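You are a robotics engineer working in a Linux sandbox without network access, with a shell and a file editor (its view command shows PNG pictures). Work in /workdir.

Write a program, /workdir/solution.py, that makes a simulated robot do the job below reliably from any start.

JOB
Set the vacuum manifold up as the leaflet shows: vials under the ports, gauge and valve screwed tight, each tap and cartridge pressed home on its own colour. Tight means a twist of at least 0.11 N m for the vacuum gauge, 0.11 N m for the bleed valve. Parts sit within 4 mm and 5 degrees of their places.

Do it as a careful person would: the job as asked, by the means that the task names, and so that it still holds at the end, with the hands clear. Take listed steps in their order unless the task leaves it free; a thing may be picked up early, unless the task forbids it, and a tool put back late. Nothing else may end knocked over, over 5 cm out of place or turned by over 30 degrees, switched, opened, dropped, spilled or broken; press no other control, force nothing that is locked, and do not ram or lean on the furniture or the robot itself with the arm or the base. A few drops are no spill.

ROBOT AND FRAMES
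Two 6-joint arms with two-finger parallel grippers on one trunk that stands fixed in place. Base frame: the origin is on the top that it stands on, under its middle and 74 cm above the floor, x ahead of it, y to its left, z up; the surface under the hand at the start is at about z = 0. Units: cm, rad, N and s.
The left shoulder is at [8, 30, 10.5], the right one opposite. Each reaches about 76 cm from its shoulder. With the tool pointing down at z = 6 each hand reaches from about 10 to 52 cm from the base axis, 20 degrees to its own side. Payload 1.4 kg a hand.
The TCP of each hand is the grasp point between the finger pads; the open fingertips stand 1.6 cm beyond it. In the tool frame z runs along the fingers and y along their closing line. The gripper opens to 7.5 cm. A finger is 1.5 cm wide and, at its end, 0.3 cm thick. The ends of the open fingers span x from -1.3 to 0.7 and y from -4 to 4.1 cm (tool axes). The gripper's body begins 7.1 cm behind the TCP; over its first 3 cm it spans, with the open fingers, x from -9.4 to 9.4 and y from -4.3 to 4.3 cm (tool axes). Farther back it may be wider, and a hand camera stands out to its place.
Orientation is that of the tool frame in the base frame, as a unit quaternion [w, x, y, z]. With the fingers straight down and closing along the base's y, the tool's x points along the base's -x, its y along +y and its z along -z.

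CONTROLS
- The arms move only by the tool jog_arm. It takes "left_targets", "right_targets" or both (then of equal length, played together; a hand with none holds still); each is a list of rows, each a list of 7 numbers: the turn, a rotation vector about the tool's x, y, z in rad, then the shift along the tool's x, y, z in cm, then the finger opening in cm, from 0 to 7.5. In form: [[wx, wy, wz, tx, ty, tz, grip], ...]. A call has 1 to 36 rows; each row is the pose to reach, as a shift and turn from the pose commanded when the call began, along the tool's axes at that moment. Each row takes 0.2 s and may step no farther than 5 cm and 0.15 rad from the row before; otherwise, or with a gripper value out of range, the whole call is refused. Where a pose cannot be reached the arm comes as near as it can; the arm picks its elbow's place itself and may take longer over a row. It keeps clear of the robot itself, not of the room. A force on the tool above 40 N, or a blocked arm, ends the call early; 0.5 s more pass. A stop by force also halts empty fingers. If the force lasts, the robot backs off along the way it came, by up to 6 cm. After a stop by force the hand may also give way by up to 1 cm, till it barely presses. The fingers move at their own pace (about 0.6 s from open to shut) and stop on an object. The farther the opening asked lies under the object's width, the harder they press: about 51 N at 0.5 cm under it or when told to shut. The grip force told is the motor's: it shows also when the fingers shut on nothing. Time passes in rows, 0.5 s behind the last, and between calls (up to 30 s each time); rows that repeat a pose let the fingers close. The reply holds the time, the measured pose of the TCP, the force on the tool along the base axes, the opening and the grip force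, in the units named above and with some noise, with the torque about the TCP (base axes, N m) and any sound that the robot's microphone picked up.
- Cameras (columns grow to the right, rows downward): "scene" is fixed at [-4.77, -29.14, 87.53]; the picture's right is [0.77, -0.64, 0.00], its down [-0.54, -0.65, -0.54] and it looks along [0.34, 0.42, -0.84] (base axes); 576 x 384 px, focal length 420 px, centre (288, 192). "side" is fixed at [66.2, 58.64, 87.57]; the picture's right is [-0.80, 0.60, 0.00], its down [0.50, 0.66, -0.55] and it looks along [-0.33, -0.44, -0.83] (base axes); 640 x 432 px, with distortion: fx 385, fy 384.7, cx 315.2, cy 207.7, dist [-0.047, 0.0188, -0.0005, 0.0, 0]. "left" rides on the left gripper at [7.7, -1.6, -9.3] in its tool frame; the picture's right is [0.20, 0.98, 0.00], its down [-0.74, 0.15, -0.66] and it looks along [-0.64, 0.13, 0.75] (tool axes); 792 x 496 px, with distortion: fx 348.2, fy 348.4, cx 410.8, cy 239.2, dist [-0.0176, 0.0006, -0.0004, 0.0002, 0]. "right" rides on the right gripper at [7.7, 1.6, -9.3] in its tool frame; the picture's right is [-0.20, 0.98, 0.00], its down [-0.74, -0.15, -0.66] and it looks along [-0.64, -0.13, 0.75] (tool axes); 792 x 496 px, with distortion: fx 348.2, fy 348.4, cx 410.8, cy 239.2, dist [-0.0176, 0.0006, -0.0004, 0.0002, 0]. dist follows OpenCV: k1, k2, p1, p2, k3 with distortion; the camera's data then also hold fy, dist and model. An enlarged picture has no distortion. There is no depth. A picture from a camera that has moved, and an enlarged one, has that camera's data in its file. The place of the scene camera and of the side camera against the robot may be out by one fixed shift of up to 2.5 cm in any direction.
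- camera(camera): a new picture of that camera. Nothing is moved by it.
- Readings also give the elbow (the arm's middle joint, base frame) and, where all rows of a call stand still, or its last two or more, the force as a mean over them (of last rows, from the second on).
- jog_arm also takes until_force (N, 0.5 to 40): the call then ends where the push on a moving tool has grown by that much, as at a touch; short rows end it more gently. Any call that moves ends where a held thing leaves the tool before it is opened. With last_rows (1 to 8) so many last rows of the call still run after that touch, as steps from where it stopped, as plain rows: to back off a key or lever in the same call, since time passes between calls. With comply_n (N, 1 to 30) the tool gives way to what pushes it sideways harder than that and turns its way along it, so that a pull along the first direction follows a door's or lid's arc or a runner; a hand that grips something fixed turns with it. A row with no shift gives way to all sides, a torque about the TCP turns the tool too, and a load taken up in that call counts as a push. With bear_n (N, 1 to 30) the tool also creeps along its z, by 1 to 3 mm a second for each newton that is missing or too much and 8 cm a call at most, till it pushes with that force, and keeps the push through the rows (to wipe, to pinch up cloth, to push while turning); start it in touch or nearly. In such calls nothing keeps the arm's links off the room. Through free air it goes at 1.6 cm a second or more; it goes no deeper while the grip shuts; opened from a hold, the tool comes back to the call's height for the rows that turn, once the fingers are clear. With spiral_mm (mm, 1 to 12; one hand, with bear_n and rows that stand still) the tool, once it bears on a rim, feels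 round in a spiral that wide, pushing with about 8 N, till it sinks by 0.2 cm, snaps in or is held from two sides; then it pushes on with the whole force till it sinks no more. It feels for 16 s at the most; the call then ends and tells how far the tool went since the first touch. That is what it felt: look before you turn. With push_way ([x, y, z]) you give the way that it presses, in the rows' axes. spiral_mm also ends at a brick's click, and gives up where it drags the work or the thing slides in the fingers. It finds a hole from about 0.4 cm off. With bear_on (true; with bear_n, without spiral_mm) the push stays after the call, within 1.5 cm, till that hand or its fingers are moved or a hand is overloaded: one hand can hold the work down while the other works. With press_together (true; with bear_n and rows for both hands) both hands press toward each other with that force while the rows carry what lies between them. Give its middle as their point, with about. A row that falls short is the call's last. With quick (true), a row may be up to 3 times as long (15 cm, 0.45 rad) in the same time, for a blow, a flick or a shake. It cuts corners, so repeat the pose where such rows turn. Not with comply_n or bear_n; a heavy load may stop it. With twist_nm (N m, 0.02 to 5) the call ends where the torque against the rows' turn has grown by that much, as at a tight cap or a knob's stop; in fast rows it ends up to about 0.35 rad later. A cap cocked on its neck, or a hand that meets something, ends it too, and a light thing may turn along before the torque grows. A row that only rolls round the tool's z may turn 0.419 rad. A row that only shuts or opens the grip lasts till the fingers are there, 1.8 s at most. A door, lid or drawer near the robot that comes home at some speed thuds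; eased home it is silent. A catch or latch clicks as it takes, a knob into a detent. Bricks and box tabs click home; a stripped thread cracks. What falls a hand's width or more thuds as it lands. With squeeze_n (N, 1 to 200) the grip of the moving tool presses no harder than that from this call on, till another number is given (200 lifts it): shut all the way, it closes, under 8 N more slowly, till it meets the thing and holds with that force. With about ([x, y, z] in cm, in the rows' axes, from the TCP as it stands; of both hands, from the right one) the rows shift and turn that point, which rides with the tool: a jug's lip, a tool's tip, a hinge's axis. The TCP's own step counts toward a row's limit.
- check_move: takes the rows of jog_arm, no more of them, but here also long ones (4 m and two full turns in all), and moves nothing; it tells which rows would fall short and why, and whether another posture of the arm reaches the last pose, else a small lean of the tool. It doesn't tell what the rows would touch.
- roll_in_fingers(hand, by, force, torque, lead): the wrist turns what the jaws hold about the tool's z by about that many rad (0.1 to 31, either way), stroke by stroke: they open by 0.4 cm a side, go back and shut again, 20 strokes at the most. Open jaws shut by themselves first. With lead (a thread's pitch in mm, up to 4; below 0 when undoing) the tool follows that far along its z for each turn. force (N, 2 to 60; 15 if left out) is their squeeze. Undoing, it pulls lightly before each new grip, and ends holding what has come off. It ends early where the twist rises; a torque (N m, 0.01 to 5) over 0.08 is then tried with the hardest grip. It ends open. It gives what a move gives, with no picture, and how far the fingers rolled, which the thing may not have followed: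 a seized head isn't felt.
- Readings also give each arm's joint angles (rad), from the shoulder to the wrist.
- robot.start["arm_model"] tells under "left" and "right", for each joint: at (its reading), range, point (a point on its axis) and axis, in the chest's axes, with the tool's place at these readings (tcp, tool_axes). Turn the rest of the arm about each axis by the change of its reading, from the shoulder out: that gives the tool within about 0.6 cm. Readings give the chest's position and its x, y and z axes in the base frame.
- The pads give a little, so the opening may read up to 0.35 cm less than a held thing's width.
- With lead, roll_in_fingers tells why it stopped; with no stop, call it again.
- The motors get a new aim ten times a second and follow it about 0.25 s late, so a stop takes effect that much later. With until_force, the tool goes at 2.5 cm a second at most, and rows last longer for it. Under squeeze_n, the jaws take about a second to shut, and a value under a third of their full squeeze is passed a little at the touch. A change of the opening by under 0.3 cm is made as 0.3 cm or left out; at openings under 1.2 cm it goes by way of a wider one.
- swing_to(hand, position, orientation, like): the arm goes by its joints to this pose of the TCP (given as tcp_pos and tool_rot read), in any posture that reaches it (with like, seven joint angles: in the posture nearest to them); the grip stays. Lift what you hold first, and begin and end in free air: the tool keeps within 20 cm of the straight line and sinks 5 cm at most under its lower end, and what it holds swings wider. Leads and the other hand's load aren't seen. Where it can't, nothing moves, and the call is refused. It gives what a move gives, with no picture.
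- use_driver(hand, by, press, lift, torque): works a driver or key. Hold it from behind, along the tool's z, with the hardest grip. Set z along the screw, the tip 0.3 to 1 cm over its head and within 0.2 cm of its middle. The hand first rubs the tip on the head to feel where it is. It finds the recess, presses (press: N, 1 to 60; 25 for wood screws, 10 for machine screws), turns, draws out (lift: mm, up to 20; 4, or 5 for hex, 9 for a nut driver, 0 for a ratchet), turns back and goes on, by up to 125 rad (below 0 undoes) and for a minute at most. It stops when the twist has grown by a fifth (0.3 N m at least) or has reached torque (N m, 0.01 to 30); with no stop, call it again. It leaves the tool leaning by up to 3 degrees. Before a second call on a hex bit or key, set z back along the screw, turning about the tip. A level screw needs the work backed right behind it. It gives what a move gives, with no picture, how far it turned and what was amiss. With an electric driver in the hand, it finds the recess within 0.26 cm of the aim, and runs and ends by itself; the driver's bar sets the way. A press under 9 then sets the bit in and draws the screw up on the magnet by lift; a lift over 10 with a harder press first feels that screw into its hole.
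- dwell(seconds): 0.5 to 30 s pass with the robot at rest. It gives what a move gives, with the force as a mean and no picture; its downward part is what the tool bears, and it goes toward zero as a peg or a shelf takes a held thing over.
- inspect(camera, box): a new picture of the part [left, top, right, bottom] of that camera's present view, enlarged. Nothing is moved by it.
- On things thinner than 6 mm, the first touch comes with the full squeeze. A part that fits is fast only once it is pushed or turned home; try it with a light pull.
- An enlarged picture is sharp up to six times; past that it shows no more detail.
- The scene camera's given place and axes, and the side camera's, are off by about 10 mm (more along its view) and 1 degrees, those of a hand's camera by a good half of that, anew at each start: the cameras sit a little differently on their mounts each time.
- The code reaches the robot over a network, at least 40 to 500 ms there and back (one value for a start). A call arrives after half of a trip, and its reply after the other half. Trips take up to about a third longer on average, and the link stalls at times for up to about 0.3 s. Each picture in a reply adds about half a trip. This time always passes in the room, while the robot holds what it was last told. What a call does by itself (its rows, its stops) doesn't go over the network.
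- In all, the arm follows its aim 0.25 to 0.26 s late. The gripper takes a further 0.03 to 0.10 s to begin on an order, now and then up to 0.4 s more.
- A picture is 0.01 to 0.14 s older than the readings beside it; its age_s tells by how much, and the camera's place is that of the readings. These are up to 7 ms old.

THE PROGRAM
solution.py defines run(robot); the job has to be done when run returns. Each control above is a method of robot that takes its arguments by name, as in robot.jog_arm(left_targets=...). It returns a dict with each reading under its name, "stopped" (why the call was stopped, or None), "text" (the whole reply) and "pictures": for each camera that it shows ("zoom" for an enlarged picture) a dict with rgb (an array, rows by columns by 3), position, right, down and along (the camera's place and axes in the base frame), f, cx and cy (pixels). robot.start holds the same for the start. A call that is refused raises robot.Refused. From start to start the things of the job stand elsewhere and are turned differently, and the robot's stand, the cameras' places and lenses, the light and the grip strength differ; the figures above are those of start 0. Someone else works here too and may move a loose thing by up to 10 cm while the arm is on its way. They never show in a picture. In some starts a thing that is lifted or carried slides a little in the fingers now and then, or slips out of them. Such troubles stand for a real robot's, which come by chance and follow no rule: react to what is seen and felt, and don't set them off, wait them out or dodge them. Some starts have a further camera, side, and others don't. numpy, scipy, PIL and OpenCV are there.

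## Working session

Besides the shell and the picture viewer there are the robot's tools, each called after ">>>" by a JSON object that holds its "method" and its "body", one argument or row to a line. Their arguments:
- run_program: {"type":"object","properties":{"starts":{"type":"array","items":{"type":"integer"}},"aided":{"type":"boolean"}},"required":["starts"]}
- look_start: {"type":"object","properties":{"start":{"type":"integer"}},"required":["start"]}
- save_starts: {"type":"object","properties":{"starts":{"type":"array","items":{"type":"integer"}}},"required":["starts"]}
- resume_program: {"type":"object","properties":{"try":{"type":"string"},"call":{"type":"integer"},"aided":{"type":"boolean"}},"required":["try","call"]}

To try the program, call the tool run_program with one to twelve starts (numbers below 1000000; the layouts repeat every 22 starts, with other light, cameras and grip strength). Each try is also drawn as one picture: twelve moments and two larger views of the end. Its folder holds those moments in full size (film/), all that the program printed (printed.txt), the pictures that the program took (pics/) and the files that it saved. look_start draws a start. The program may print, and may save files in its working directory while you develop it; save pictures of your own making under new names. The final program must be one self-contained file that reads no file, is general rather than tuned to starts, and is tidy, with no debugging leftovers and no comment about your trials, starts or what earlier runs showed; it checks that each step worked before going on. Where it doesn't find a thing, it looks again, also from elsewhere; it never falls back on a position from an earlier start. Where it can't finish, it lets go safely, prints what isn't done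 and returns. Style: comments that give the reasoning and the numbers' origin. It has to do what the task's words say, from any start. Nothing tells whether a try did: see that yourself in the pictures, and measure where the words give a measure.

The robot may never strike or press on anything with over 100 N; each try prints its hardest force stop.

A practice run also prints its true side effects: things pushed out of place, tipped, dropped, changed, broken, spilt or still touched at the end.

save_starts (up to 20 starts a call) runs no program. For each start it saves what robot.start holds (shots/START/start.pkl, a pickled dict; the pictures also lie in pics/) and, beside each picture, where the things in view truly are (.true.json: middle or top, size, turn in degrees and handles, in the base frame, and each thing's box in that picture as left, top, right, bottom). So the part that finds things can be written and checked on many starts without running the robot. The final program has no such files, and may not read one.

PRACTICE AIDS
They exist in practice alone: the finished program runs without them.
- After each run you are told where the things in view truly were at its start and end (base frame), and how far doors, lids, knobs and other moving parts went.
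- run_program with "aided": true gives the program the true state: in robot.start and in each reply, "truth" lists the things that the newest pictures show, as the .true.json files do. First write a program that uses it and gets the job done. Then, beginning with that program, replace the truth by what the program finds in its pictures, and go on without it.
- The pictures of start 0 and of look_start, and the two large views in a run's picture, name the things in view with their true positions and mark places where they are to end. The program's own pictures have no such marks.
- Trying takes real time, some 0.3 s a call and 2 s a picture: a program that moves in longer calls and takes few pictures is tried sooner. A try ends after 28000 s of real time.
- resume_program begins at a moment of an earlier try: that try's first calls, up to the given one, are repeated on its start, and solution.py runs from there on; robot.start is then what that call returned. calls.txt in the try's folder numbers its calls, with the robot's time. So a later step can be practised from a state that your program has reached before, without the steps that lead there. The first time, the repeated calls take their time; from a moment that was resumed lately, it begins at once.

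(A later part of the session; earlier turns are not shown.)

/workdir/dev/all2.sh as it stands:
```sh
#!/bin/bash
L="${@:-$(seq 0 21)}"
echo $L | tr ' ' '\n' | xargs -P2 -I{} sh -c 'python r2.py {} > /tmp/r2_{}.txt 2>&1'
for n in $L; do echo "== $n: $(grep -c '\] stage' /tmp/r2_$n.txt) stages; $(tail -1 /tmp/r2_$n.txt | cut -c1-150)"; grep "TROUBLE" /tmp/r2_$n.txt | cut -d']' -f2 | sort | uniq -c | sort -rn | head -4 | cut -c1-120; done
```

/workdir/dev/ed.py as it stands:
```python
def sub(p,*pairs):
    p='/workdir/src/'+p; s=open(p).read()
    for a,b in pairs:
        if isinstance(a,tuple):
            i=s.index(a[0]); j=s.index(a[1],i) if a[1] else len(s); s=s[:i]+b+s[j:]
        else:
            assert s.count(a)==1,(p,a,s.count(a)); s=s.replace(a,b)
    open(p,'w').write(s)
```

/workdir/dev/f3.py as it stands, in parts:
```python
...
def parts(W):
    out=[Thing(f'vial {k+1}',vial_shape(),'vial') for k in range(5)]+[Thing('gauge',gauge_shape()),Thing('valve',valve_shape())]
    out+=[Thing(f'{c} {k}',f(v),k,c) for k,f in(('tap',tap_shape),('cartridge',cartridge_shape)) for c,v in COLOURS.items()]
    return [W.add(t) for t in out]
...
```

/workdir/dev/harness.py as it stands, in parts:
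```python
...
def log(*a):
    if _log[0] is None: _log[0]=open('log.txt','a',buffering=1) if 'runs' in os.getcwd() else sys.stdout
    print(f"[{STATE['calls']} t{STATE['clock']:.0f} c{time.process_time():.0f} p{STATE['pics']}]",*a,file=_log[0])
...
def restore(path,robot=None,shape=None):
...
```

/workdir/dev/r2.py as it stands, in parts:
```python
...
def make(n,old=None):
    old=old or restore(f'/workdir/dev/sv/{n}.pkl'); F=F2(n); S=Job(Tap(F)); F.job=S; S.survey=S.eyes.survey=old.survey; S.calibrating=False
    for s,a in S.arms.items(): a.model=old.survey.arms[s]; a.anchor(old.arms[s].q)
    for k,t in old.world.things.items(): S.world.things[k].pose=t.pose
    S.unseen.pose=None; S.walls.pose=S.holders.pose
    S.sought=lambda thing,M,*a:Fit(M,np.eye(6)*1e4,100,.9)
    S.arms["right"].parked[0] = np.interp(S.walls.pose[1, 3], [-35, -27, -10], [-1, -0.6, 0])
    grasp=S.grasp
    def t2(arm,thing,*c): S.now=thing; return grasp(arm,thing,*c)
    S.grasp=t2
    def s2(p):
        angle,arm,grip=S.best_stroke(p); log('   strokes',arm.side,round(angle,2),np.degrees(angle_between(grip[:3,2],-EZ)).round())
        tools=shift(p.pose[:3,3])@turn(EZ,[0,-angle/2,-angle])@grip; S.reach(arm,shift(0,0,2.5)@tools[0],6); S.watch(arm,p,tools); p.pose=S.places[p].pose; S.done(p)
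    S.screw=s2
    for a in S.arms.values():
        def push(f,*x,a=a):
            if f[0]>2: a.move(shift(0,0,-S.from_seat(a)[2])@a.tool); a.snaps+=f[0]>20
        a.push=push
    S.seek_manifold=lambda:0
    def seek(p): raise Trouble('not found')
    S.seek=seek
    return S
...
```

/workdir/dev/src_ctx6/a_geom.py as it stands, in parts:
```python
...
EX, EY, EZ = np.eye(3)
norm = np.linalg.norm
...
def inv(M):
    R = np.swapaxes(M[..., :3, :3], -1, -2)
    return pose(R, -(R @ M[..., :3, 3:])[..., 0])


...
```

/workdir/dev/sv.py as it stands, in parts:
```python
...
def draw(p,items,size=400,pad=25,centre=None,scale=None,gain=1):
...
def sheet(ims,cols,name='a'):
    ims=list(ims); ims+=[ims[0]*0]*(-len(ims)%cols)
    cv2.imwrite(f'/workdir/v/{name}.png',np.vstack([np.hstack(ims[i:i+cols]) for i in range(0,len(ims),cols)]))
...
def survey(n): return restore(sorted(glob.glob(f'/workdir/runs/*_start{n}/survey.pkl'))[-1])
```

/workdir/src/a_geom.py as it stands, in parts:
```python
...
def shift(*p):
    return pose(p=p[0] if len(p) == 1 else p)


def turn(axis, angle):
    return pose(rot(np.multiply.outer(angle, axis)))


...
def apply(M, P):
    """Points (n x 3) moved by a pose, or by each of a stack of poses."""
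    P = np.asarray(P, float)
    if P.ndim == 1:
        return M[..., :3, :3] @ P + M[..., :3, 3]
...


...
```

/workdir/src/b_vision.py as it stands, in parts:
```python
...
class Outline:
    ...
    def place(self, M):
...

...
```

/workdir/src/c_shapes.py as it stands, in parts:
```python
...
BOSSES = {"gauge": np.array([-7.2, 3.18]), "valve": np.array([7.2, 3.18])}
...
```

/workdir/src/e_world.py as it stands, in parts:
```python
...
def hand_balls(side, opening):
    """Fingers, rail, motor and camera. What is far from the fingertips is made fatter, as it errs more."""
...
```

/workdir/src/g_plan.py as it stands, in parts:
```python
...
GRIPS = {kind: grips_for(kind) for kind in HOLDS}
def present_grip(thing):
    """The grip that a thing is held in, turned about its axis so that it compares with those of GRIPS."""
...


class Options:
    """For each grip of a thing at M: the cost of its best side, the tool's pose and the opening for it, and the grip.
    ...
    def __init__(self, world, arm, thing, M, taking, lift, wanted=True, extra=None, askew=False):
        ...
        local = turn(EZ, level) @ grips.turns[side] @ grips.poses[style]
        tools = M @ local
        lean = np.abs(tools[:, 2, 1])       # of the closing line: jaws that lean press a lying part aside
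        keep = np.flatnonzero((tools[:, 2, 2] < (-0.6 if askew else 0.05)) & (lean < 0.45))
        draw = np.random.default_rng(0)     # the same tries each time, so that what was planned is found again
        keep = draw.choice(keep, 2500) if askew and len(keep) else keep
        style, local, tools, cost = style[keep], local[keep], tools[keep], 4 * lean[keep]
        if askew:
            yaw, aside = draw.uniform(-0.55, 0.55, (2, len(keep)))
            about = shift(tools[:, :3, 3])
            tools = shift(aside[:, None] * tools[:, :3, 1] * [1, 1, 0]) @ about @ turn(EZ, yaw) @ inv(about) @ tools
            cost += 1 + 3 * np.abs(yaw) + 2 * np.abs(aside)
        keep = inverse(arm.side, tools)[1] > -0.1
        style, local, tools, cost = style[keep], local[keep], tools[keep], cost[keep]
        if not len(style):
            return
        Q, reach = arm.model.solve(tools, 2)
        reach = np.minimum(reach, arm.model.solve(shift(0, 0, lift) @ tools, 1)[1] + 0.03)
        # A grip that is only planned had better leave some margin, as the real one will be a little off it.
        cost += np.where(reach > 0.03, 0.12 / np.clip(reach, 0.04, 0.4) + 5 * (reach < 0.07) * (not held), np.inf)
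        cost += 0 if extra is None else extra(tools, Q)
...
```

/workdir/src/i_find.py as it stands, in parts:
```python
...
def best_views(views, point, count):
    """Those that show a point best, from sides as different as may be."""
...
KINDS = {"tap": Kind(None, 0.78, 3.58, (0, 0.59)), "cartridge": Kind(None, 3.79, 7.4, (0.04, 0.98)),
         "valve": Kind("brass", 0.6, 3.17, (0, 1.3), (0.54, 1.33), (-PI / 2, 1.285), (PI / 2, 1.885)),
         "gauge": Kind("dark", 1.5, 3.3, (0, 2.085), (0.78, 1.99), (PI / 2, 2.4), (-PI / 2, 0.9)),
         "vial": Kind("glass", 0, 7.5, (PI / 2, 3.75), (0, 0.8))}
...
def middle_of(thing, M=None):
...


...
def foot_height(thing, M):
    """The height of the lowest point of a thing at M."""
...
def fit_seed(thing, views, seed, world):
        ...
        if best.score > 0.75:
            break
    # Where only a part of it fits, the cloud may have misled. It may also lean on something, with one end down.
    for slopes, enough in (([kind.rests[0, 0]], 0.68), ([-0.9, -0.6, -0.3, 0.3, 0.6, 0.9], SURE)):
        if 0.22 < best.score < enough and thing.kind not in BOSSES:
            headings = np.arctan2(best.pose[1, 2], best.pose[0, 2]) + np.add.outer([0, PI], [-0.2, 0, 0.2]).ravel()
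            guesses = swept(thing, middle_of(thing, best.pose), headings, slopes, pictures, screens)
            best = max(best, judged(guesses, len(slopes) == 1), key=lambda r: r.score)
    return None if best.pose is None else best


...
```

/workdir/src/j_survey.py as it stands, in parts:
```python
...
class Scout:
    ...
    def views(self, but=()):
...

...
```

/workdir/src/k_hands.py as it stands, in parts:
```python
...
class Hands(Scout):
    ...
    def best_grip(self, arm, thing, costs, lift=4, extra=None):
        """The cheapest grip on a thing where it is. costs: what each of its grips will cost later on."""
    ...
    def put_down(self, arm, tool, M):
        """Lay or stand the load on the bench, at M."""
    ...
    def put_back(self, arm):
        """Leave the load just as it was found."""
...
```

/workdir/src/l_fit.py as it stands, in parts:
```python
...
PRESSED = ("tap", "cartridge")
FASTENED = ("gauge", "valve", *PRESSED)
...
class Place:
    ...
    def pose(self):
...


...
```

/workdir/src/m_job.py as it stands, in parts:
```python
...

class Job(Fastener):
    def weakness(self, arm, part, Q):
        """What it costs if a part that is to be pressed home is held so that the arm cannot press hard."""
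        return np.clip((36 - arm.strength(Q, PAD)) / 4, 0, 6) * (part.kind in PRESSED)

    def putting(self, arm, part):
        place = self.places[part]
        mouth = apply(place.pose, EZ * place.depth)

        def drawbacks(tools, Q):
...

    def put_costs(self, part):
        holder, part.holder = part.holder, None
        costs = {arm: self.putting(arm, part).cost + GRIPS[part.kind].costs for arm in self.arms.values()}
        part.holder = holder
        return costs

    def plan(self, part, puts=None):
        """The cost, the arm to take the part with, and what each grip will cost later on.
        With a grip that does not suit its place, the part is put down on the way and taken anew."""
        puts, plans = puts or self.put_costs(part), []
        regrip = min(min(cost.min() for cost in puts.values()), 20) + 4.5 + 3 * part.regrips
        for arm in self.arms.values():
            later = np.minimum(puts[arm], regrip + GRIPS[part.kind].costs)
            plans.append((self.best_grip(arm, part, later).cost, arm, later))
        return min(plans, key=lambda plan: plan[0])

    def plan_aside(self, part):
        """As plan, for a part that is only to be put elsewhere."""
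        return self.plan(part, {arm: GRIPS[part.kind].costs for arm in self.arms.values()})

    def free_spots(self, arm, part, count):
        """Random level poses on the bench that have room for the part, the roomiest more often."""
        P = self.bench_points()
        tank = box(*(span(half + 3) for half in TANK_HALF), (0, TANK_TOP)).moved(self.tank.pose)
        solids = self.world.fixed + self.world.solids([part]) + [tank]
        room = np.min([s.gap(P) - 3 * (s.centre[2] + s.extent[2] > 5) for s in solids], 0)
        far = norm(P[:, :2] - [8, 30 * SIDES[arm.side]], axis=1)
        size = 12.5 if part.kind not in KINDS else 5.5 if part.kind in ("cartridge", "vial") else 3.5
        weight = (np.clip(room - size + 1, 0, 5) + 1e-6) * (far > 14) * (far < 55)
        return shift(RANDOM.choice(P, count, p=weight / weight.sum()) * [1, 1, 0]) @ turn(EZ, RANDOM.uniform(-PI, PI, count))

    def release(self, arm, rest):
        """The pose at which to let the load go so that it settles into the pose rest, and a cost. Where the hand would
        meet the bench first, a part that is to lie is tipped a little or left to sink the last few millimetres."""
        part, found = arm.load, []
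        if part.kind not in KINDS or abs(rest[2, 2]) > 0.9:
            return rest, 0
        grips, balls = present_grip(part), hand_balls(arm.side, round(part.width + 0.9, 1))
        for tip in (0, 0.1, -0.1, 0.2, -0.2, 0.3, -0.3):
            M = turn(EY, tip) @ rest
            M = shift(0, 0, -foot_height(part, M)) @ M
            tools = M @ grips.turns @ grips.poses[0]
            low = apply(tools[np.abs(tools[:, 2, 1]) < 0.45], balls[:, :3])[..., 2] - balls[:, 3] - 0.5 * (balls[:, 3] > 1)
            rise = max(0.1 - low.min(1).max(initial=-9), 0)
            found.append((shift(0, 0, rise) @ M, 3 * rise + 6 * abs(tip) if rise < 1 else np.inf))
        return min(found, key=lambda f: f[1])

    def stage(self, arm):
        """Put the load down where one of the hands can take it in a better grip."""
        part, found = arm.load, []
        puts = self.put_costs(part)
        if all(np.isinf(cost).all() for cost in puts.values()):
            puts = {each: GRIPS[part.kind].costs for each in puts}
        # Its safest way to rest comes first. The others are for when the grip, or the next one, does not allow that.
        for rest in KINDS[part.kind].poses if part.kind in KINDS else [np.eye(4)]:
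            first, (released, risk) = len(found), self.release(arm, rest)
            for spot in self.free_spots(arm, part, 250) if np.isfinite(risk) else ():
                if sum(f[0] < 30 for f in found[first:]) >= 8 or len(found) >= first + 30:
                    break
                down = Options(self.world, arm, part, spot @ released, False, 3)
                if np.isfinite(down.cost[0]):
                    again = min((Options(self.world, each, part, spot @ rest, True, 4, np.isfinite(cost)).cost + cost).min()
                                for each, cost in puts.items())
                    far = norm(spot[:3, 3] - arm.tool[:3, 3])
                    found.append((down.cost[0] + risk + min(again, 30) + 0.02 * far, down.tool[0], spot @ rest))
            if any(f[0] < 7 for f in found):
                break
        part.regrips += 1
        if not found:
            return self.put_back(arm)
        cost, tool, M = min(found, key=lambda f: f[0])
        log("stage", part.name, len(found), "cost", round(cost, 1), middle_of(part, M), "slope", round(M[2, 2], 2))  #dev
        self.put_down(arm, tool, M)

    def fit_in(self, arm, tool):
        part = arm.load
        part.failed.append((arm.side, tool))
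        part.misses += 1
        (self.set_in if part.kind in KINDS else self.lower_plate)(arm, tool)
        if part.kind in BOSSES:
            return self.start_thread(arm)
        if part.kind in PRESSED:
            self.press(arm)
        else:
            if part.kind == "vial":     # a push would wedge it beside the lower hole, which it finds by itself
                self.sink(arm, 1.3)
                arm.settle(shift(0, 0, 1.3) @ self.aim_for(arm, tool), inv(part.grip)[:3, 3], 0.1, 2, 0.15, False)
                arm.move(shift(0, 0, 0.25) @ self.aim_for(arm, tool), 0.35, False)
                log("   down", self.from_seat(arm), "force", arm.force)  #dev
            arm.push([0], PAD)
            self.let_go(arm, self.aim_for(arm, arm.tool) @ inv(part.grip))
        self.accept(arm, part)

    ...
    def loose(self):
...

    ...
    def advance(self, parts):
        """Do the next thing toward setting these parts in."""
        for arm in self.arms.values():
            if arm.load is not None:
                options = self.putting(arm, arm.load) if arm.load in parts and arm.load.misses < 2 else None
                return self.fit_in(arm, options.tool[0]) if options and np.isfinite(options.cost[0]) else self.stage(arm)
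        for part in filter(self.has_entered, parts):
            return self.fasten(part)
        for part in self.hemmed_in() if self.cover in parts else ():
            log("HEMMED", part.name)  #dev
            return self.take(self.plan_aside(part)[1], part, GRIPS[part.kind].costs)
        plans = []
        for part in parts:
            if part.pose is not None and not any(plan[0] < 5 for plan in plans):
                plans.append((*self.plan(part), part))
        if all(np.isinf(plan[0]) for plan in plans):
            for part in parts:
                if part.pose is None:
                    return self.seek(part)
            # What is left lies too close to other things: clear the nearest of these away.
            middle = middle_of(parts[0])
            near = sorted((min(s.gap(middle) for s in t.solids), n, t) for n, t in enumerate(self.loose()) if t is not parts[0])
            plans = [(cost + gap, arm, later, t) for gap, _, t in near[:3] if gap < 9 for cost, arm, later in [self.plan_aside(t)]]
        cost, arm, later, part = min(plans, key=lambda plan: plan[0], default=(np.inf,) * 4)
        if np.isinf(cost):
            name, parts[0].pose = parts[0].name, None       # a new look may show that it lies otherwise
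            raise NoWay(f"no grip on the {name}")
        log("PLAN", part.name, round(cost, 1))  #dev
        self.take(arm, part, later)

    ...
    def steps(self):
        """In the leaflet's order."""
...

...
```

```bash
cd /workdir/dev; cat > /tmp/e1.py <<'EOF'
import sys; sys.path.insert(0,'/workdir/dev')
from ed import sub
sub('m_job.py',
('''class Job(Fastener):
''','''def clearance(grips, M):
    """For each grip on a thing at M, the height of the hand's lowest point, from the side where that is highest."""
    balls, heights = hand_balls("left", round(grips.widths.max() + 0.9, 1)), []
    for tools in M @ grips.turns[:, None] @ grips.poses:
        low = (tools[:, 2, :3] @ balls[:, :3].T + tools[:, 2, 3:] - balls[:, 3] - 0.3 * (balls[:, 3] > 1)).min(1)
        heights.append(np.where(np.abs(tools[:, 2, 1]) < 0.45, low, -9))
    return np.max(heights, 0)


def releases(thing, grips, rest):
    """For each grip, the pose at which to let a thing go so that it settles into the pose rest, and the cost of that.
    Where the hand would meet the bench first, a part that is to lie is tipped a little or sinks the last millimetres."""
    lies = thing.kind in KINDS and abs(rest[2, 2]) < 0.9
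    tips = np.array([0, 0.1, -0.1, 0.2, -0.2, 0.3, -0.3] if lies else [0])
    poses = np.array([shift(0, 0, -foot_height(thing, M)) @ M for M in turn(EY, tips) @ rest])
    rises = np.maximum(0.06 - np.array([clearance(grips, M) for M in poses]), 0)
    costs = np.where(rises < (1 if lies else 0.01), 3 * rises + 6 * np.abs(tips)[:, None], np.inf)
    k = costs.argmin(0)
    return shift(np.outer(rises[k, np.arange(len(k))], EZ)) @ poses[k], costs.min(0)


@functools.cache
def rests_of(thing):
    """Each way to rest on the bench, with the cost of leaving the thing so from each grip, and the grips that take it so."""
    grips = GRIPS[thing.kind]
    return [(rest, releases(thing, grips, rest)[1] + (n > 0), clearance(grips, rest) > 0)      # the first is the safest
            for n, rest in enumerate(KINDS[thing.kind].poses if thing.kind in KINDS else [np.eye(4)])]


class Job(Fastener):
'''),
(('''    def put_costs(self, part):''','''    def free_spots'''),
'''    def put_costs(self, part):
        """For each arm, what it costs to set a part in with each grip. Any will do for one that has no place yet."""
        if self.places[part].base not in self.built:
            return {arm: GRIPS[part.kind].costs for arm in self.arms.values()}
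        holder, part.holder = part.holder, None
        costs = {arm: self.putting(arm, part).cost + GRIPS[part.kind].costs for arm in self.arms.values()}
        part.holder = holder
        return costs

    def prospects(self, part):
        """As put_costs, but with a grip that does not suit its place the part may be put down and taken anew, twice."""
        costs = self.put_costs(part)
        for _ in range(2):
            best = np.minimum(*costs.values())
            onward = np.min([np.minimum(leaving + best[takes].min(initial=20), 20) for _, leaving, takes in rests_of(part)], 0)
            costs = {arm: np.minimum(cost, onward + 4.5 + 3 * part.regrips + GRIPS[part.kind].costs) for arm, cost in costs.items()}
        return costs

    def plan(self, part, costs=None):
        """The cost, the arm to take the part with, and what each grip will cost later on."""
        costs = costs or self.prospects(part)
        return min(((self.best_grip(arm, part, later).cost, arm, later) for arm, later in costs.items()), key=lambda plan: plan[0])

    def plan_aside(self, part):
        """As plan, for a part that is only to be put elsewhere."""
        return self.plan(part, {arm: GRIPS[part.kind].costs for arm in self.arms.values()})

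    def most_pressing(self, parts):
        """These parts, or the one of them that has to go first because the others would bar the way to its place."""
        def cost(part):
            takes = np.any([takes for _, _, takes in rests_of(part)], 0)
            return min(cost[takes].min() for cost in self.put_costs(part).values())

        if parts[0].kind not in PRESSED:
            return parts
        alone, before = [cost(part) for part in parts], [(part.pose, part.last_pose) for part in parts]
        for part in parts:
            part.pose = self.places[part].pose
        crowded = [cost(part) for part in parts]
        for part, poses in zip(parts, before):
            part.pose, part.last_pose = poses
        barred = [k for k in np.argsort(alone) if crowded[k] > max(alone[k] + 1.5, 4.5)]
        return [parts[barred[-1]]] if barred else parts

'''),
(('''    def release(self, arm, rest):''','''    def fit_in'''),
'''    def stage(self, arm):
        """Put the load down where one of the hands can take it in a better grip."""
        part, found = arm.load, []
        part.regrips += 1
        later = self.prospects(part)
        for n, (rest, _, takes) in enumerate(rests_of(part)):
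            (released,), (risk,) = releases(part, present_grip(part), rest)
            least, costs = min(cost[takes].min(initial=np.inf) for cost in later.values()), []
            if risk + (n > 0) + least + 2 >= min((f[0] for f in found), default=np.inf):
                continue
            for spot in self.free_spots(arm, part, 250):
                down = Options(self.world, arm, part, spot @ released, False, 3)
                if np.isfinite(down.cost[0]):
                    again = min((Options(self.world, each, part, spot @ rest, True, 4, takes & (cost < least + 4)).cost + cost).min()
                                for each, cost in later.items())
                    costs.append(down.cost[0] + min(again, least + 10) + 0.02 * norm(spot[:3, 3] - arm.tool[:3, 3]))
                    found.append((costs[-1] + risk + (n > 0), down.tool[0], spot @ rest))
                    if np.sum(np.array(costs) < least + 6) >= 8 or len(costs) >= 40:
                        break
        if not found:
            return self.put_back(arm)
        cost, tool, M = min(found, key=lambda f: f[0])
        log("stage", part.name, len(found), "cost", round(cost, 1), middle_of(part, M), "slope", round(M[2, 2], 2))  #dev
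        self.put_down(arm, tool, M)

'''),
('''        plans = []
        for part in parts:
            if part.pose is not None and not''','''        parts, plans = self.most_pressing(parts), []
        for part in parts:
            if part.pose is not None and not'''),
('''        costs = {arm: self.putting(arm, part).cost + GRIPS[part.kind].costs for arm in self.arms.values()}
        costs = {arm: np.minimum(cost, 12) for arm, cost in costs.items()}
''','''        costs = {arm: np.minimum(cost, 12) for arm, cost in self.put_costs(part).items()}
'''))
EOF
python /tmp/e1.py; time ./all2.sh 0 11 15 13; grep -h "valve" /tmp/r2_11.txt /tmp/r2_13.txt /tmp/r2_15.txt| cut -c1-150 | head -40
```

```text
== 0: 20 stages; [657 t1059 c56 p191] END ['red tap', 'red cartridge']
== 11: 5 stages; [518 t863 c43 p162] END []
== 15: 1 stages; [434 t715 c42 p142] END ['valve']
     18  TROUBLE not found
      1  TROUBLE no grip on the valve
== 13: 7 stages; [538 t931 c53 p164] END []
[191 t335 c9 p59] PLAN valve 27.5
[194 t346 c9 p60] take valve right slant 105 width 1.5 open 2.7 askew 17 score 0.9 100 moved [0. 0. 0.] at [51.66 -1.32  1.19]
[199 t351 c10 p61] stage valve 24 cost 15.2 [ 21.5  -22.91   1.33] slope 0.51
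[204 t362 c10 p62] PLAN valve 11.3
[207 t367 c10 p63] take valve right slant 30 width 2.64 open 4.4 askew 0 score 0.9 100 moved [0. 0. 0.] at [ 21.5  -22.91   1.33]
[212 t373 c11 p64] stage valve 27 cost 4.8 [ 19.   -12.91   1.89] slope 1.0
[217 t385 c12 p65] PLAN valve 2.8
[221 t397 c12 p66] take valve left slant 10 width 2.64 open 4.4 askew 0 score 0.9 100 moved [0. 0. 0.] at [ 19.   -12.91   1.89]
[238 t430 c12 p71] SET valve
[201 t326 c9 p60] PLAN valve 7.8
[203 t330 c9 p61] take valve left slant 135 width 2.64 open 4.4 askew 0 score 0.9 100 moved [0. 0. 0.] at [40.03  6.11  1.26]
[208 t336 c9 p62] stage valve 8 cost 4.4 [34.   19.06  1.3 ] slope 0.0
[214 t350 c10 p63] PLAN valve 2.1
[218 t362 c10 p64] take valve left slant 68 width 2.64 open 4.4 askew 0 score 0.9 100 moved [0. 0. 0.] at [34.   19.06  1.3 ]
[239 t414 c11 p69] SET valve
[191 t318 c15 p59] TROUBLE no grip on the valve
[434 t715 c42 p142] END ['valve']
real	1m48.809s
user	3m3.168s
sys	0m10.779s
```

```bash
cd /workdir/dev; grep -E "PLAN|take|stage|SET" /tmp/r2_0.txt | grep -A400 "SET valve" | cut -c1-140 | head -16; cat x3.py | head -20; python - <<'EOF'
from sv import *
from m_job import *
S=restore('sv/15.pkl'); H=inv(S.holders.pose)
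for t in S.parts: print(t.name, apply(H,middle_of(t)), (H@t.pose)[:3,2], round(t.score,2))
print(S.holders.pose[:3,3])
EOF
```

```text
[237 t413 c11 p73] SET valve
[237 t413 c14 p73] PLAN purple tap 9.3
[239 t418 c14 p74] take purple tap right slant 90 width 1.12 open 2.9 askew 0 score 0.9 100 moved [0. 0. 0.] at [ 16.1  -21.24   0.49]
[244 t424 c15 p75] stage purple tap 9 cost 4.8 [ 24.   -28.92   0.59] slope 0.0
[249 t433 c17 p76] PLAN purple tap 3.8
[252 t439 c17 p77] take purple tap right slant 48 width 1.12 open 2.9 askew 0 score 0.9 100 moved [0. 0. 0.] at [ 24.   -28.92   0.59]
[272 t468 c18 p84] SET purple tap
[272 t468 c19 p84] PLAN blue tap 11.9
[276 t478 c19 p85] take blue tap right slant 90 width 0.36 open 1.6 askew 0 score 0.9 100 moved [0. 0. 0.] at [ 45.82 -13.41   0.64]
[281 t484 c20 p86] stage blue tap 14 cost 5.1 [ 36.5  -21.42   0.59] slope 0.0
[286 t497 c22 p87] PLAN blue tap 4.0
[289 t508 c22 p88] take blue tap left slant 48 width 1.12 open 2.9 askew 0 score 0.9 100 moved [0. 0. 0.] at [ 36.5  -21.42   0.59]
[309 t535 c22 p95] SET blue tap
[309 t535 c23 p95] PLAN green tap 11.9
[311 t541 c23 p96] take green tap right slant 105 width 1.12 open 1.9 askew 0 score 0.9 100 moved [0. 0. 0.] at [ 43.99 -14.32   0.62]
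[316 t547 c24 p97] stage green tap 12 cost 7.2 [ 21.5  -13.92   0.59] slope 0.0
from x2 import *
ims=[]
for n,name in [a.split(':') for a in sys.argv[1:]]:
    n=int(n); S=make(n); t=S.world.things[name]; c=middle_of(t); ims.append(top(S,c,12,px=330,mark=f'{n} {name} {c.round(1)}'))
sheet(ims,3)
vial 1 [-23.78  17.52   3.63] [-0.  0.  1.] 0.77
vial 2 [-17.42  26.21   3.62] [-0.01  0.01  1.  ] 0.71
vial 3 [ -5.75 -17.9    3.81] [-0. -0.  1.] 0.59
vial 4 [-3.49  2.7   3.78] [ 0. -0.  1.] 0.55
vial 5 [-4.22 -9.38  3.76] [-0.    0.01  1.  ] 0.44
gauge [-5.56 43.17  2.3 ] [-0.01 -0.01  1.  ] 0.6
valve [-18.34  35.7    0.91] [-1.   -0.02 -0.02] 0.73
red tap [  4.88 -14.04   0.69] [ 0.49 -0.87 -0.01] 0.79
yellow tap [-21.87  -8.54   0.49] [-0.2   0.98  0.01] 0.82
green tap [13.95 18.24  0.52] [-0.4   0.92  0.  ] 0.69
blue tap [12.8  37.52  0.53] [ 0.27 -0.96  0.01] 0.79
purple tap [-26.96   2.24   0.47] [-0.03 -1.    0.01] 0.65
red cartridge [-22.3    4.04   0.82] [-0.1   0.99  0.04] 0.64
yellow cartridge [ 4.7  17.61  0.92] [-0.78  0.62  0.03] 0.71
green cartridge [ 5.89 48.22  0.9 ] [-0.41  0.91  0.06] 0.58
blue cartridge [ 3.75 34.05  0.86] [0.25 0.97 0.03] 0.65
purple cartridge [ 3.73 -4.2   1.03] [0.04 1.   0.04] 0.68
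[ 34.86 -11.96   0.  ]
```

```bash
cd /workdir/dev; cat sv.py | head -30; grep -n "def draw" -A12 dv.py | head -40; cat > f12.py <<'EOF'
from sv import *
from m_job import *
S=restore('/workdir/runs/014_start37/survey.pkl'); t=S.world.things['valve']; print(middle_of(t),t.pose[:3,2],foot_height(t,t.pose))
V=S.views([t]); ims=[]
for v in best_views(V,middle_of(t),4): ims.append(cv2.resize(draw(v.picture,[(t.shape,t.pose)],300,25),(300,300))); print(v.eye,v.picture.side)
sheet(ims,4)
for n in range(22):
    S=restore(f'sv/{n}.pkl'); print(n,np.array([foot_height(t,t.pose) for t in S.parts if t.pose is not None]).round(1))
EOF
rm -f /workdir/v/*.png; python f12.py
```

```text
from harness import *
from j_survey import *
import re,json
def draw(p,items,size=400,pad=25,centre=None,scale=None,gain=1):
    O=[Outline(p,s,M) for s,M in items]; uv=np.vstack([o.uv for o in O]+[np.zeros((0,2))])
    if centre is None:
        if not len(uv): uv=np.array([[0,0],p.size])
        centre=(uv.min(0)+uv.max(0))/2; scale=size/((uv.max(0)-uv.min(0)).max()+pad)
    A=np.array([[scale,0,size/2-scale*centre[0]],[0,scale,size/2-scale*centre[1]]])
    im=cv2.warpAffine(np.clip(p.rgb[...,::-1]*float(gain),0,255).astype(np.uint8),A,(size,size),flags=cv2.INTER_CUBIC)
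    for o in O:
        off,ok=o.match(2) if len(o.uv) else ([],[])
        for u,k,f in zip(o.uv,ok,off):
            cv2.circle(im,tuple(((u*scale+A[:,2])*16).round().astype(int).tolist()),14,(0,255,0) if k and abs(f)<1 else (255,0,255),-1,cv2.LINE_AA,4)
    return im
def sheet(ims,cols,name='a'):
    ims=list(ims); ims+=[ims[0]*0]*(-len(ims)%cols)
    cv2.imwrite(f'/workdir/v/{name}.png',np.vstack([np.hstack(ims[i:i+cols]) for i in range(0,len(ims),cols)]))
def label(im,t): cv2.putText(im,str(t),(3,13),0,.45,(0,0,0),3); cv2.putText(im,str(t),(3,13),0,.45,(0,255,255),1); return im
def small(p,k=.3): return cv2.resize(p.rgb[...,::-1],(int(792*k),int(496*k)),interpolation=cv2.INTER_AREA)
def survey(n): return restore(sorted(glob.glob(f'/workdir/runs/*_start{n}/survey.pkl'))[-1])
7:def draw(p,items,size=600,pad=25,centre=None,scale=None,gain=1):
8-    O=[Outline(p,s,M) for s,M in items]; uv=np.vstack([o.uv for o in O]+[np.zeros((0,2))])
9-    if centre is None:
10-        if not len(uv): uv=np.array([[0,0],p.size])
11-        centre=(uv.min(0)+uv.max(0))/2; scale=size/((uv.max(0)-uv.min(0)).max()+pad)
12-    A=np.array([[scale,0,size/2-scale*centre[0]],[0,scale,size/2-scale*centre[1]]])
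13-    im=cv2.warpAffine(np.clip(p.rgb[...,::-1]*float(gain),0,255).astype(np.uint8),A,(size,size),flags=cv2.INTER_CUBIC)
14-    for o in O:
15-        off,ok=o.match(2) if len(o.uv) else ([],[])
16-        for u,k,f in zip(o.uv,ok,off):
17-            cv2.circle(im,tuple(((u*scale+A[:,2])*16).round().astype(int).tolist()),18,(0,255,0) if k and abs(f)<1 else (255,0,255),-1,cv2.LINE_AA,4)
18-    return im
19-def sheet(ims,cols,name='a'):
[16.3  23.66  0.92] [-1.   -0.03 -0.02] -0.42300812412002153
[29.27 36.88 28.75] left
[39.28  1.73 33.18] left
[ 33.84 -10.41  28.84] right
[31.35 55.08 30.93] left
0 [-0.   0.1 -0.   0.1  0.2 -0.2 -0.1 -0.7 -0.6 -0.5  0.  -0.8 -0.2 -0.1 -0.  -0.3 -0.1]
1 [-0.1 -0.  -0.1  0.1  0.   0.  -0.1 -0.1 -0.  -0.7 -0.2 -0.2  0.  -0.  -0.2 -0.1 -0.1]
2 [ 0.   0.2  0.1  0.2  0.3 -0.  -0.1 -0.7 -0.2 -0.1 -0.  -0.3 -0.2 -0.1 -0.1 -0.2  0. ]
3 [ 0.2  0.1  0.1  0.2  0.3  0.1 -0.2 -0.8 -0.  -0.1  0.  -0.  -0.2 -0.1 -0.1 -0.1 -0.2]
4 [ 0.1 -0.2 -0.   0.  -0.1 -0.  -0.2 -0.4 -0.5 -0.6 -0.2 -0.8 -0.2 -0.1 -0.2 -0.2 -0.2]
5 [ 0.   0.   0.2  0.  -0.1 -0.  -0.2  0.   0.1 -0.7 -0.1 -0.8 -0.2 -0.2 -0.1 -0.1 -0.1]
6 [ 0.2  0.1  0.2  0.   0.1  0.1 -0.1 -0.3 -0.1 -0.5 -0.8 -0.4 -0.1  0.  -0.1 -0.1 -0.1]
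7 [ 0.1 -0.1  0.1  0.2  0.1  0.1 -0.2 -0.1 -0.3 -0.  -0.  -0.  -0.2 -0.1 -0.3 -0.2 -0.2]
8 [ 0.1 -0.   0.2  0.1  0.   0.  -0.2 -0.2 -0.8 -0.8 -0.2  0.1 -0.2 -0.2 -0.1 -0.1 -0.1]
9 [-0.1  0.3  0.2  0.   0.1  0.  -0.1 -0.7 -0.  -0.1  0.   0.  -0.2 -0.2 -0.1 -0.1 -0. ]
10 [ 0.2  0.  -0.   0.1  0.1 -0.  -0.1 -0.3 -0.5 -0.7 -0.  -0.5 -0.1  0.  -0.1 -0.2 -0.1]
11 [ 0.1  0.   0.2  0.1  0.1 -0.1 -0.1  0.  -0.8 -0.5 -0.3 -0.3 -0.  -0.1 -0.2  0.  -0.1]
12 [ 0.1  0.2  0.1  0.2  0.  -0.  -0.1 -0.3 -0.6 -0.7 -0.  -0.4 -0.1 -0.  -0.1 -0.1 -0.1]
13 [ 0.2  0.1 -0.   0.2  0.1  0.1 -0.1 -0.  -0.  -0.5 -0.6 -0.4  0.   0.  -0.  -0.2 -0.2]
14 [ 0.1 -0.  -0.1  0.  -0.  -0.2 -0.1 -0.4 -0.7  0.  -0.8 -0.   0.1 -0.2 -0.1 -0.2 -0.2]
15 [-0.1 -0.1  0.1  0.   0.  -0.1 -0.4  0.1 -0.5 -0.1 -0.6 -0.1 -0.2 -0.1 -0.2 -0.1  0. ]
16 [-0.   0.3  0.1 -0.   0.1 -0.  -0.1 -0.  -0.6 -0.6 -0.1  0.1  0.1  0.   0.  -0.1 -0.2]
17 [-0.1  0.3 -0.   0.   0.1 -0.1 -0.2 -0.  -0.3 -0.1 -0.5 -0.7 -0.1  0.2 -0.1 -0.1 -0.1]
18 [ 0.   0.1  0.1  0.2  0.  -0.1 -0.2 -0.8 -0.6  0.  -0.3  0.  -0.1 -0.1 -0.1 -0.1 -0.1]
19 [ 0.1  0.1  0.2  0.   0.2  0.2 -0.1 -0.1 -0.3 -0.8  0.  -0.  -0.1 -0.  -0.2 -0.1 -0.1]
20 [ 0.1  0.2  0.1  0.1  0.1 -0.1 -0.2  0.  -0.4 -0.1 -0.2 -0.7 -0.2 -0.  -0.1 -0.  -0.1]
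21 [ 0.   0.  -0.   0.   0.2  0.1 -0.2 -0.  -0.6  0.  -0.5 -0.2 -0.  -0.2 -0.2 -0.  -0. ]
```

View /workdir/v/a.png

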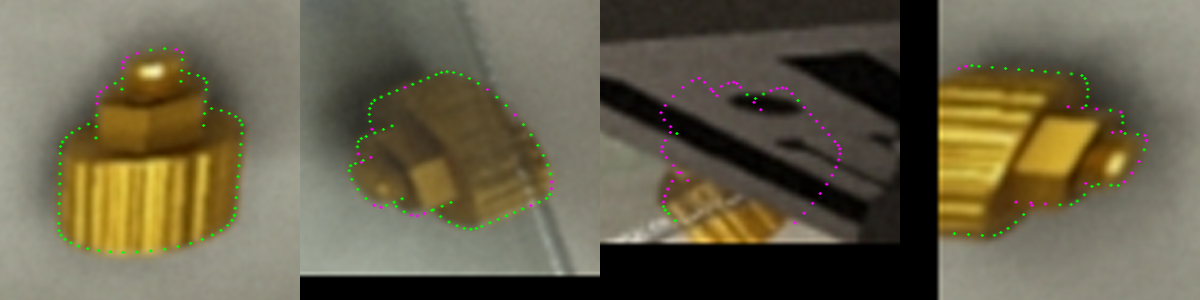

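```bash
cd /workdir/dev; cat > f13.py <<'EOF'
from r2 import *
def desc(g,k):
    M=g.poses[k]; return f"{int(round(np.degrees(g.slants[k])))}{'+' if M[1,1]>0 else '-'}"+('m' if g.costs[k]>1.15 and g.widths[k]!=g.widths[0] else '')
S=make(15); t=S.world.things['valve']; M0=t.pose; g=GRIPS['valve']
for cover in (0,1):
  if cover: S.cover.pose=S.places[S.cover].pose
  for dz in (0,.15,.3):
    t.pose=shift(0,0,dz)@M0
    for askew in (0,1):
      print(cover,dz,askew,{a.side:{desc(g,k):round(float(v[k]),1) for k in np.flatnonzero(np.isfinite(v))} for a in S.arms.values() for v in [Options(S.world,a,t,t.pose,True,4,askew=bool(askew)).cost]})
print([(u.name,middle_of(u)) for u in S.loose() if norm(middle_of(u)-middle_of(t))<16])
EOF
python f13.py | cut -c1-250
```

```text
0 0 0 {'left': {}, 'right': {}}
0 0 1 {'left': {}, 'right': {}}
0 0.15 0 {'left': {}, 'right': {}}
0 0.15 1 {'left': {}, 'right': {}}
0 0.3 0 {'left': {}, 'right': {}}
0 0.3 1 {'left': {'90+m': 3.7, '90-': 9.3, '90-m': 17.3}, 'right': {}}
1 0 0 {'left': {}, 'right': {}}
1 0 1 {'left': {}, 'right': {}}
1 0.15 0 {'left': {}, 'right': {}}
1 0.15 1 {'left': {}, 'right': {}}
1 0.3 0 {'left': {}, 'right': {}}
1 0.3 1 {'left': {'90+m': 3.7}, 'right': {}}
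[('vial 2', array([17.28, 14.14,  3.62])), ('gauge', array([29.04, 31.17,  2.31])), ('valve', array([16.3 , 23.62,  1.22]))]
```

```bash
cd /workdir/dev; cat > /tmp/e1.py <<'EOF'
import sys; sys.path.insert(0,'/workdir/dev')
from ed import sub
sub('g_plan.py',
('''            yaw, aside = draw.uniform(-0.55, 0.55, (2, len(keep)))
            about = shift(tools[:, :3, 3])
            tools = shift(aside[:, None] * tools[:, :3, 1] * [1, 1, 0]) @ about @ turn(EZ, yaw) @ inv(about) @ tools
            cost += 1 + 3 * np.abs(yaw) + 2 * np.abs(aside)
''','''            yaw, aside, roll = draw.uniform(-0.55, 0.55, (3, len(keep)))
            about, roll = shift(tools[:, :3, 3]), 0.5 * roll * np.abs(local[:, 2, 1])       # a roll is for grips on the ends
            tools = shift(aside[:, None] * tools[:, :3, 1] * [1, 1, 0]) @ about @ turn(EZ, yaw) @ inv(about) @ tools @ turn(EX, roll)
            cost += 1 + 3 * np.abs(yaw) + 2 * np.abs(aside) + 4 * np.abs(roll)
'''))
sub('i_find.py',
('''    return None if best.pose is None else best
''','''    if best.pose is None:
        return None
    # It cannot lie in the bench, and no grip would be found on it there.
    best.pose = shift(0, 0, max(kind.rests[:, 1].min() - 0.08 - middle_of(thing, best.pose)[2], 0)) @ best.pose
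    return best
'''))
EOF
python /tmp/e1.py; python f13.py | cut -c1-250 | grep " 0.3 "; grep -E "PLAN|take|stage|SET" /tmp/r2_0.txt | grep "red tap" | cut -c1-140 | head -12
```

```text
0 0.3 0 {'left': {}, 'right': {}}
0 0.3 1 {'left': {'90+m': 3.3, '90-': 9.3}, 'right': {}}
1 0.3 0 {'left': {}, 'right': {}}
1 0.3 1 {'left': {'90+m': 3.3}, 'right': {}}
[395 t677 c30 p120] PLAN red tap 26.3
[398 t684 c30 p121] take red tap right slant 48 width 1.12 open 2.9 askew 0 score 0.9 100 moved [0. 0. 0.] at [ 32.17 -20.71   0.57]
[403 t690 c31 p122] stage red tap 8 cost 30.2 [ 31.5  -28.92   0.59] slope 0.0
[408 t700 c31 p123] PLAN red tap 29.3
[411 t703 c31 p124] take red tap right slant 61 width 1.12 open 2.9 askew 0 score 0.9 100 moved [0. 0. 0.] at [ 31.5  -28.92   0.59]
[416 t709 c32 p125] stage red tap 8 cost 33.1 [ 29.   -31.42   0.59] slope 0.0
[421 t717 c33 p126] PLAN red tap 32.3
[424 t720 c33 p127] take red tap right slant 55 width 1.12 open 2.9 askew 0 score 0.9 100 moved [0. 0. 0.] at [ 29.   -31.42   0.59]
[429 t726 c33 p128] stage red tap 8 cost 36.2 [ 26.5  -28.92   0.59] slope 0.0
[434 t735 c34 p129] PLAN red tap 35.3
[437 t738 c34 p130] take red tap right slant 61 width 1.12 open 2.9 askew 0 score 0.9 100 moved [0. 0. 0.] at [ 26.5  -28.92   0.59]
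[442 t744 c35 p131] stage red tap 8 cost 39.4 [ 39.   -21.42   0.59] slope 0.0
```

```bash
cd /workdir/dev; cat > f14.py <<'EOF'
from r2 import *
import m_job
m_job.log=lambda *a:0
def cost(S,p):
    takes=rests_of(p)[0][2]|(rests_of(p)[1][2] if p.kind in BOSSES else False)
    return min(c[takes].min() for c in S.put_costs(p).values())
def rate(S,M):
    S.tank.pose=M; S.built=[S.tank]
    for t in (S.rack,S.cover,*S.parts): t.pose=None
    out=[]
    for st in S.steps():
        for p in st: p.pose=S.places[p].pose; S.built.append(p)
        if st[0].kind in FASTENED: out+=[cost(S,p) for p in st]
    return np.array(out)
for n in map(int,sys.argv[1:]):
    S=make(n); M=S.tank.pose; r=rate(S,M); print(n,r.round(1),flush=True)
    if r.max()>5.5:
        for d in ((3.5,0),(-3.5,0),(0,3.5),(0,-3.5)): print('    ',d,(M@shift(*d,0))[:2,3]-M[:2,3],rate(S,M@shift(*d,0)).round(1),flush=True)
EOF
(python f14.py 0 2 4 6 8 10 12 14 16 18 20 > /tmp/a.txt 2>&1 & python f14.py 1 3 5 7 9 11 13 15 17 19 21 > /tmp/b.txt 2>&1; wait); cat /tmp/a.txt /tmp/b.txt | cut -c1-200
```

```text
0 [0.8 0.8 7.7 7.3 4.8 3.2 3.  inf inf 3.8 2.3 2.1]
     (3.5, 0) [ 0.67 -3.44] [0.8 0.8 7.3 4.9 3.2 3.  3.  inf 4.1 2.3 2.2 2.1]
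     (-3.5, 0) [-0.67  3.44] [0.8 0.8 inf 7.4 5.5 4.1 3.  inf inf 4.6 3.5 2.1]
     (0, 3.5) [3.44 0.67] [0.8 0.8 5.4 4.5 2.5 3.1 3.  7.2 3.1 2.4 2.2 2.2]
     (0, -3.5) [-3.44 -0.67] [1.  0.8 inf inf 4.7 3.5 3.  inf inf 4.5 4.2 2.1]
2 [0.8 0.8 3.  2.9 2.9 2.9 3.5 1.9 2.1 2.1 2.1 2.1]
4 [0.8 0.8 2.9 2.8 2.7 2.7 2.7 2.  2.1 2.1 2.1 2. ]
6 [0.8 0.8 5.3 5.2 3.1 2.9 2.7 3.3 3.5 3.4 2.6 2.3]
8 [0.8 0.8 2.9 2.8 2.9 2.8 2.8 1.9 2.2 2.2 1.8 1.8]
10 [0.9 0.8 2.8 3.3 3.3 3.1 3.2 1.9 1.9 1.9 2.  2. ]
12 [0.8 1.  2.8 4.  4.3 4.3 3.  1.7 1.8 1.7 1.5 1.9]
14 [0.8 0.8 2.4 2.7 2.6 2.7 2.7 1.5 2.2 1.7 1.7 1.7]
16 [0.8 0.8 2.4 2.4 3.1 3.  3.  1.6 2.  1.9 1.8 1.8]
18 [0.8 0.8 2.7 2.9 2.8 2.8 2.9 1.7 2.  2.  2.  2. ]
20 [0.8 0.8 2.9 2.9 2.9 3.  3.  1.5 2.1 2.3 2.3 2.5]
1 [0.8 0.8 2.7 2.5 2.5 2.6 2.6 2.  2.2 1.5 1.6 1.7]
3 [0.8 0.8 4.4 3.7 2.7 2.7 2.8 2.5 2.5 2.3 2.1 2.1]
5 [0.8 0.8 2.8 2.8 2.8 2.8 2.8 1.8 1.8 1.8 1.8 1.7]
7 [0.8 0.8 2.9 2.8 2.7 2.7 3.1 2.4 2.5 2.3 3.2 2.6]
9 [0.8 0.8 2.7 3.  2.9 2.9 2.5 1.6 2.1 2.  2.  1.4]
11 [0.8 inf 3.1 4.4 4.6 6.6 7.8 1.5 1.7 4.3 8.5 8.6]
     (3.5, 0) [-0.22  3.49] [ 0.9  inf  4.   4.6  6.1  8.3  7.8  1.6  4.2  4.9  8.6 17.5]
     (-3.5, 0) [ 0.22 -3.49] [0.8 2.1 2.9 4.2 4.4 4.7 6.8 1.5 1.5 1.8 4.3 8.5]
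     (0, 3.5) [-3.49 -0.22] [0.8 inf 3.1 3.3 3.4 5.5 7.  1.5 4.6 4.7 inf inf]
     (0, -3.5) [3.49 0.22] [0.8 1.2 2.9 4.3 4.3 4.5 3.3 1.4 1.4 1.8 2.2 3.1]
13 [0.8 0.8 2.8 2.9 2.8 2.9 2.9 1.8 2.5 2.5 2.7 1.8]
15 [0.8 0.8 2.9 2.8 2.9 2.9 2.9 2.  2.1 2.1 2.1 1.8]
17 [0.8 0.8 2.6 2.7 2.6 2.6 2.6 2.  2.1 1.8 1.5 1.6]
19 [0.8 0.8 4.3 2.7 2.7 2.9 3.4 1.9 1.7 1.7 1.7 3.5]
21 [0.9 0.8 2.8 2.9 3.1 2.9 2.9 1.7 1.9 1.9 1.9 1.7]
```

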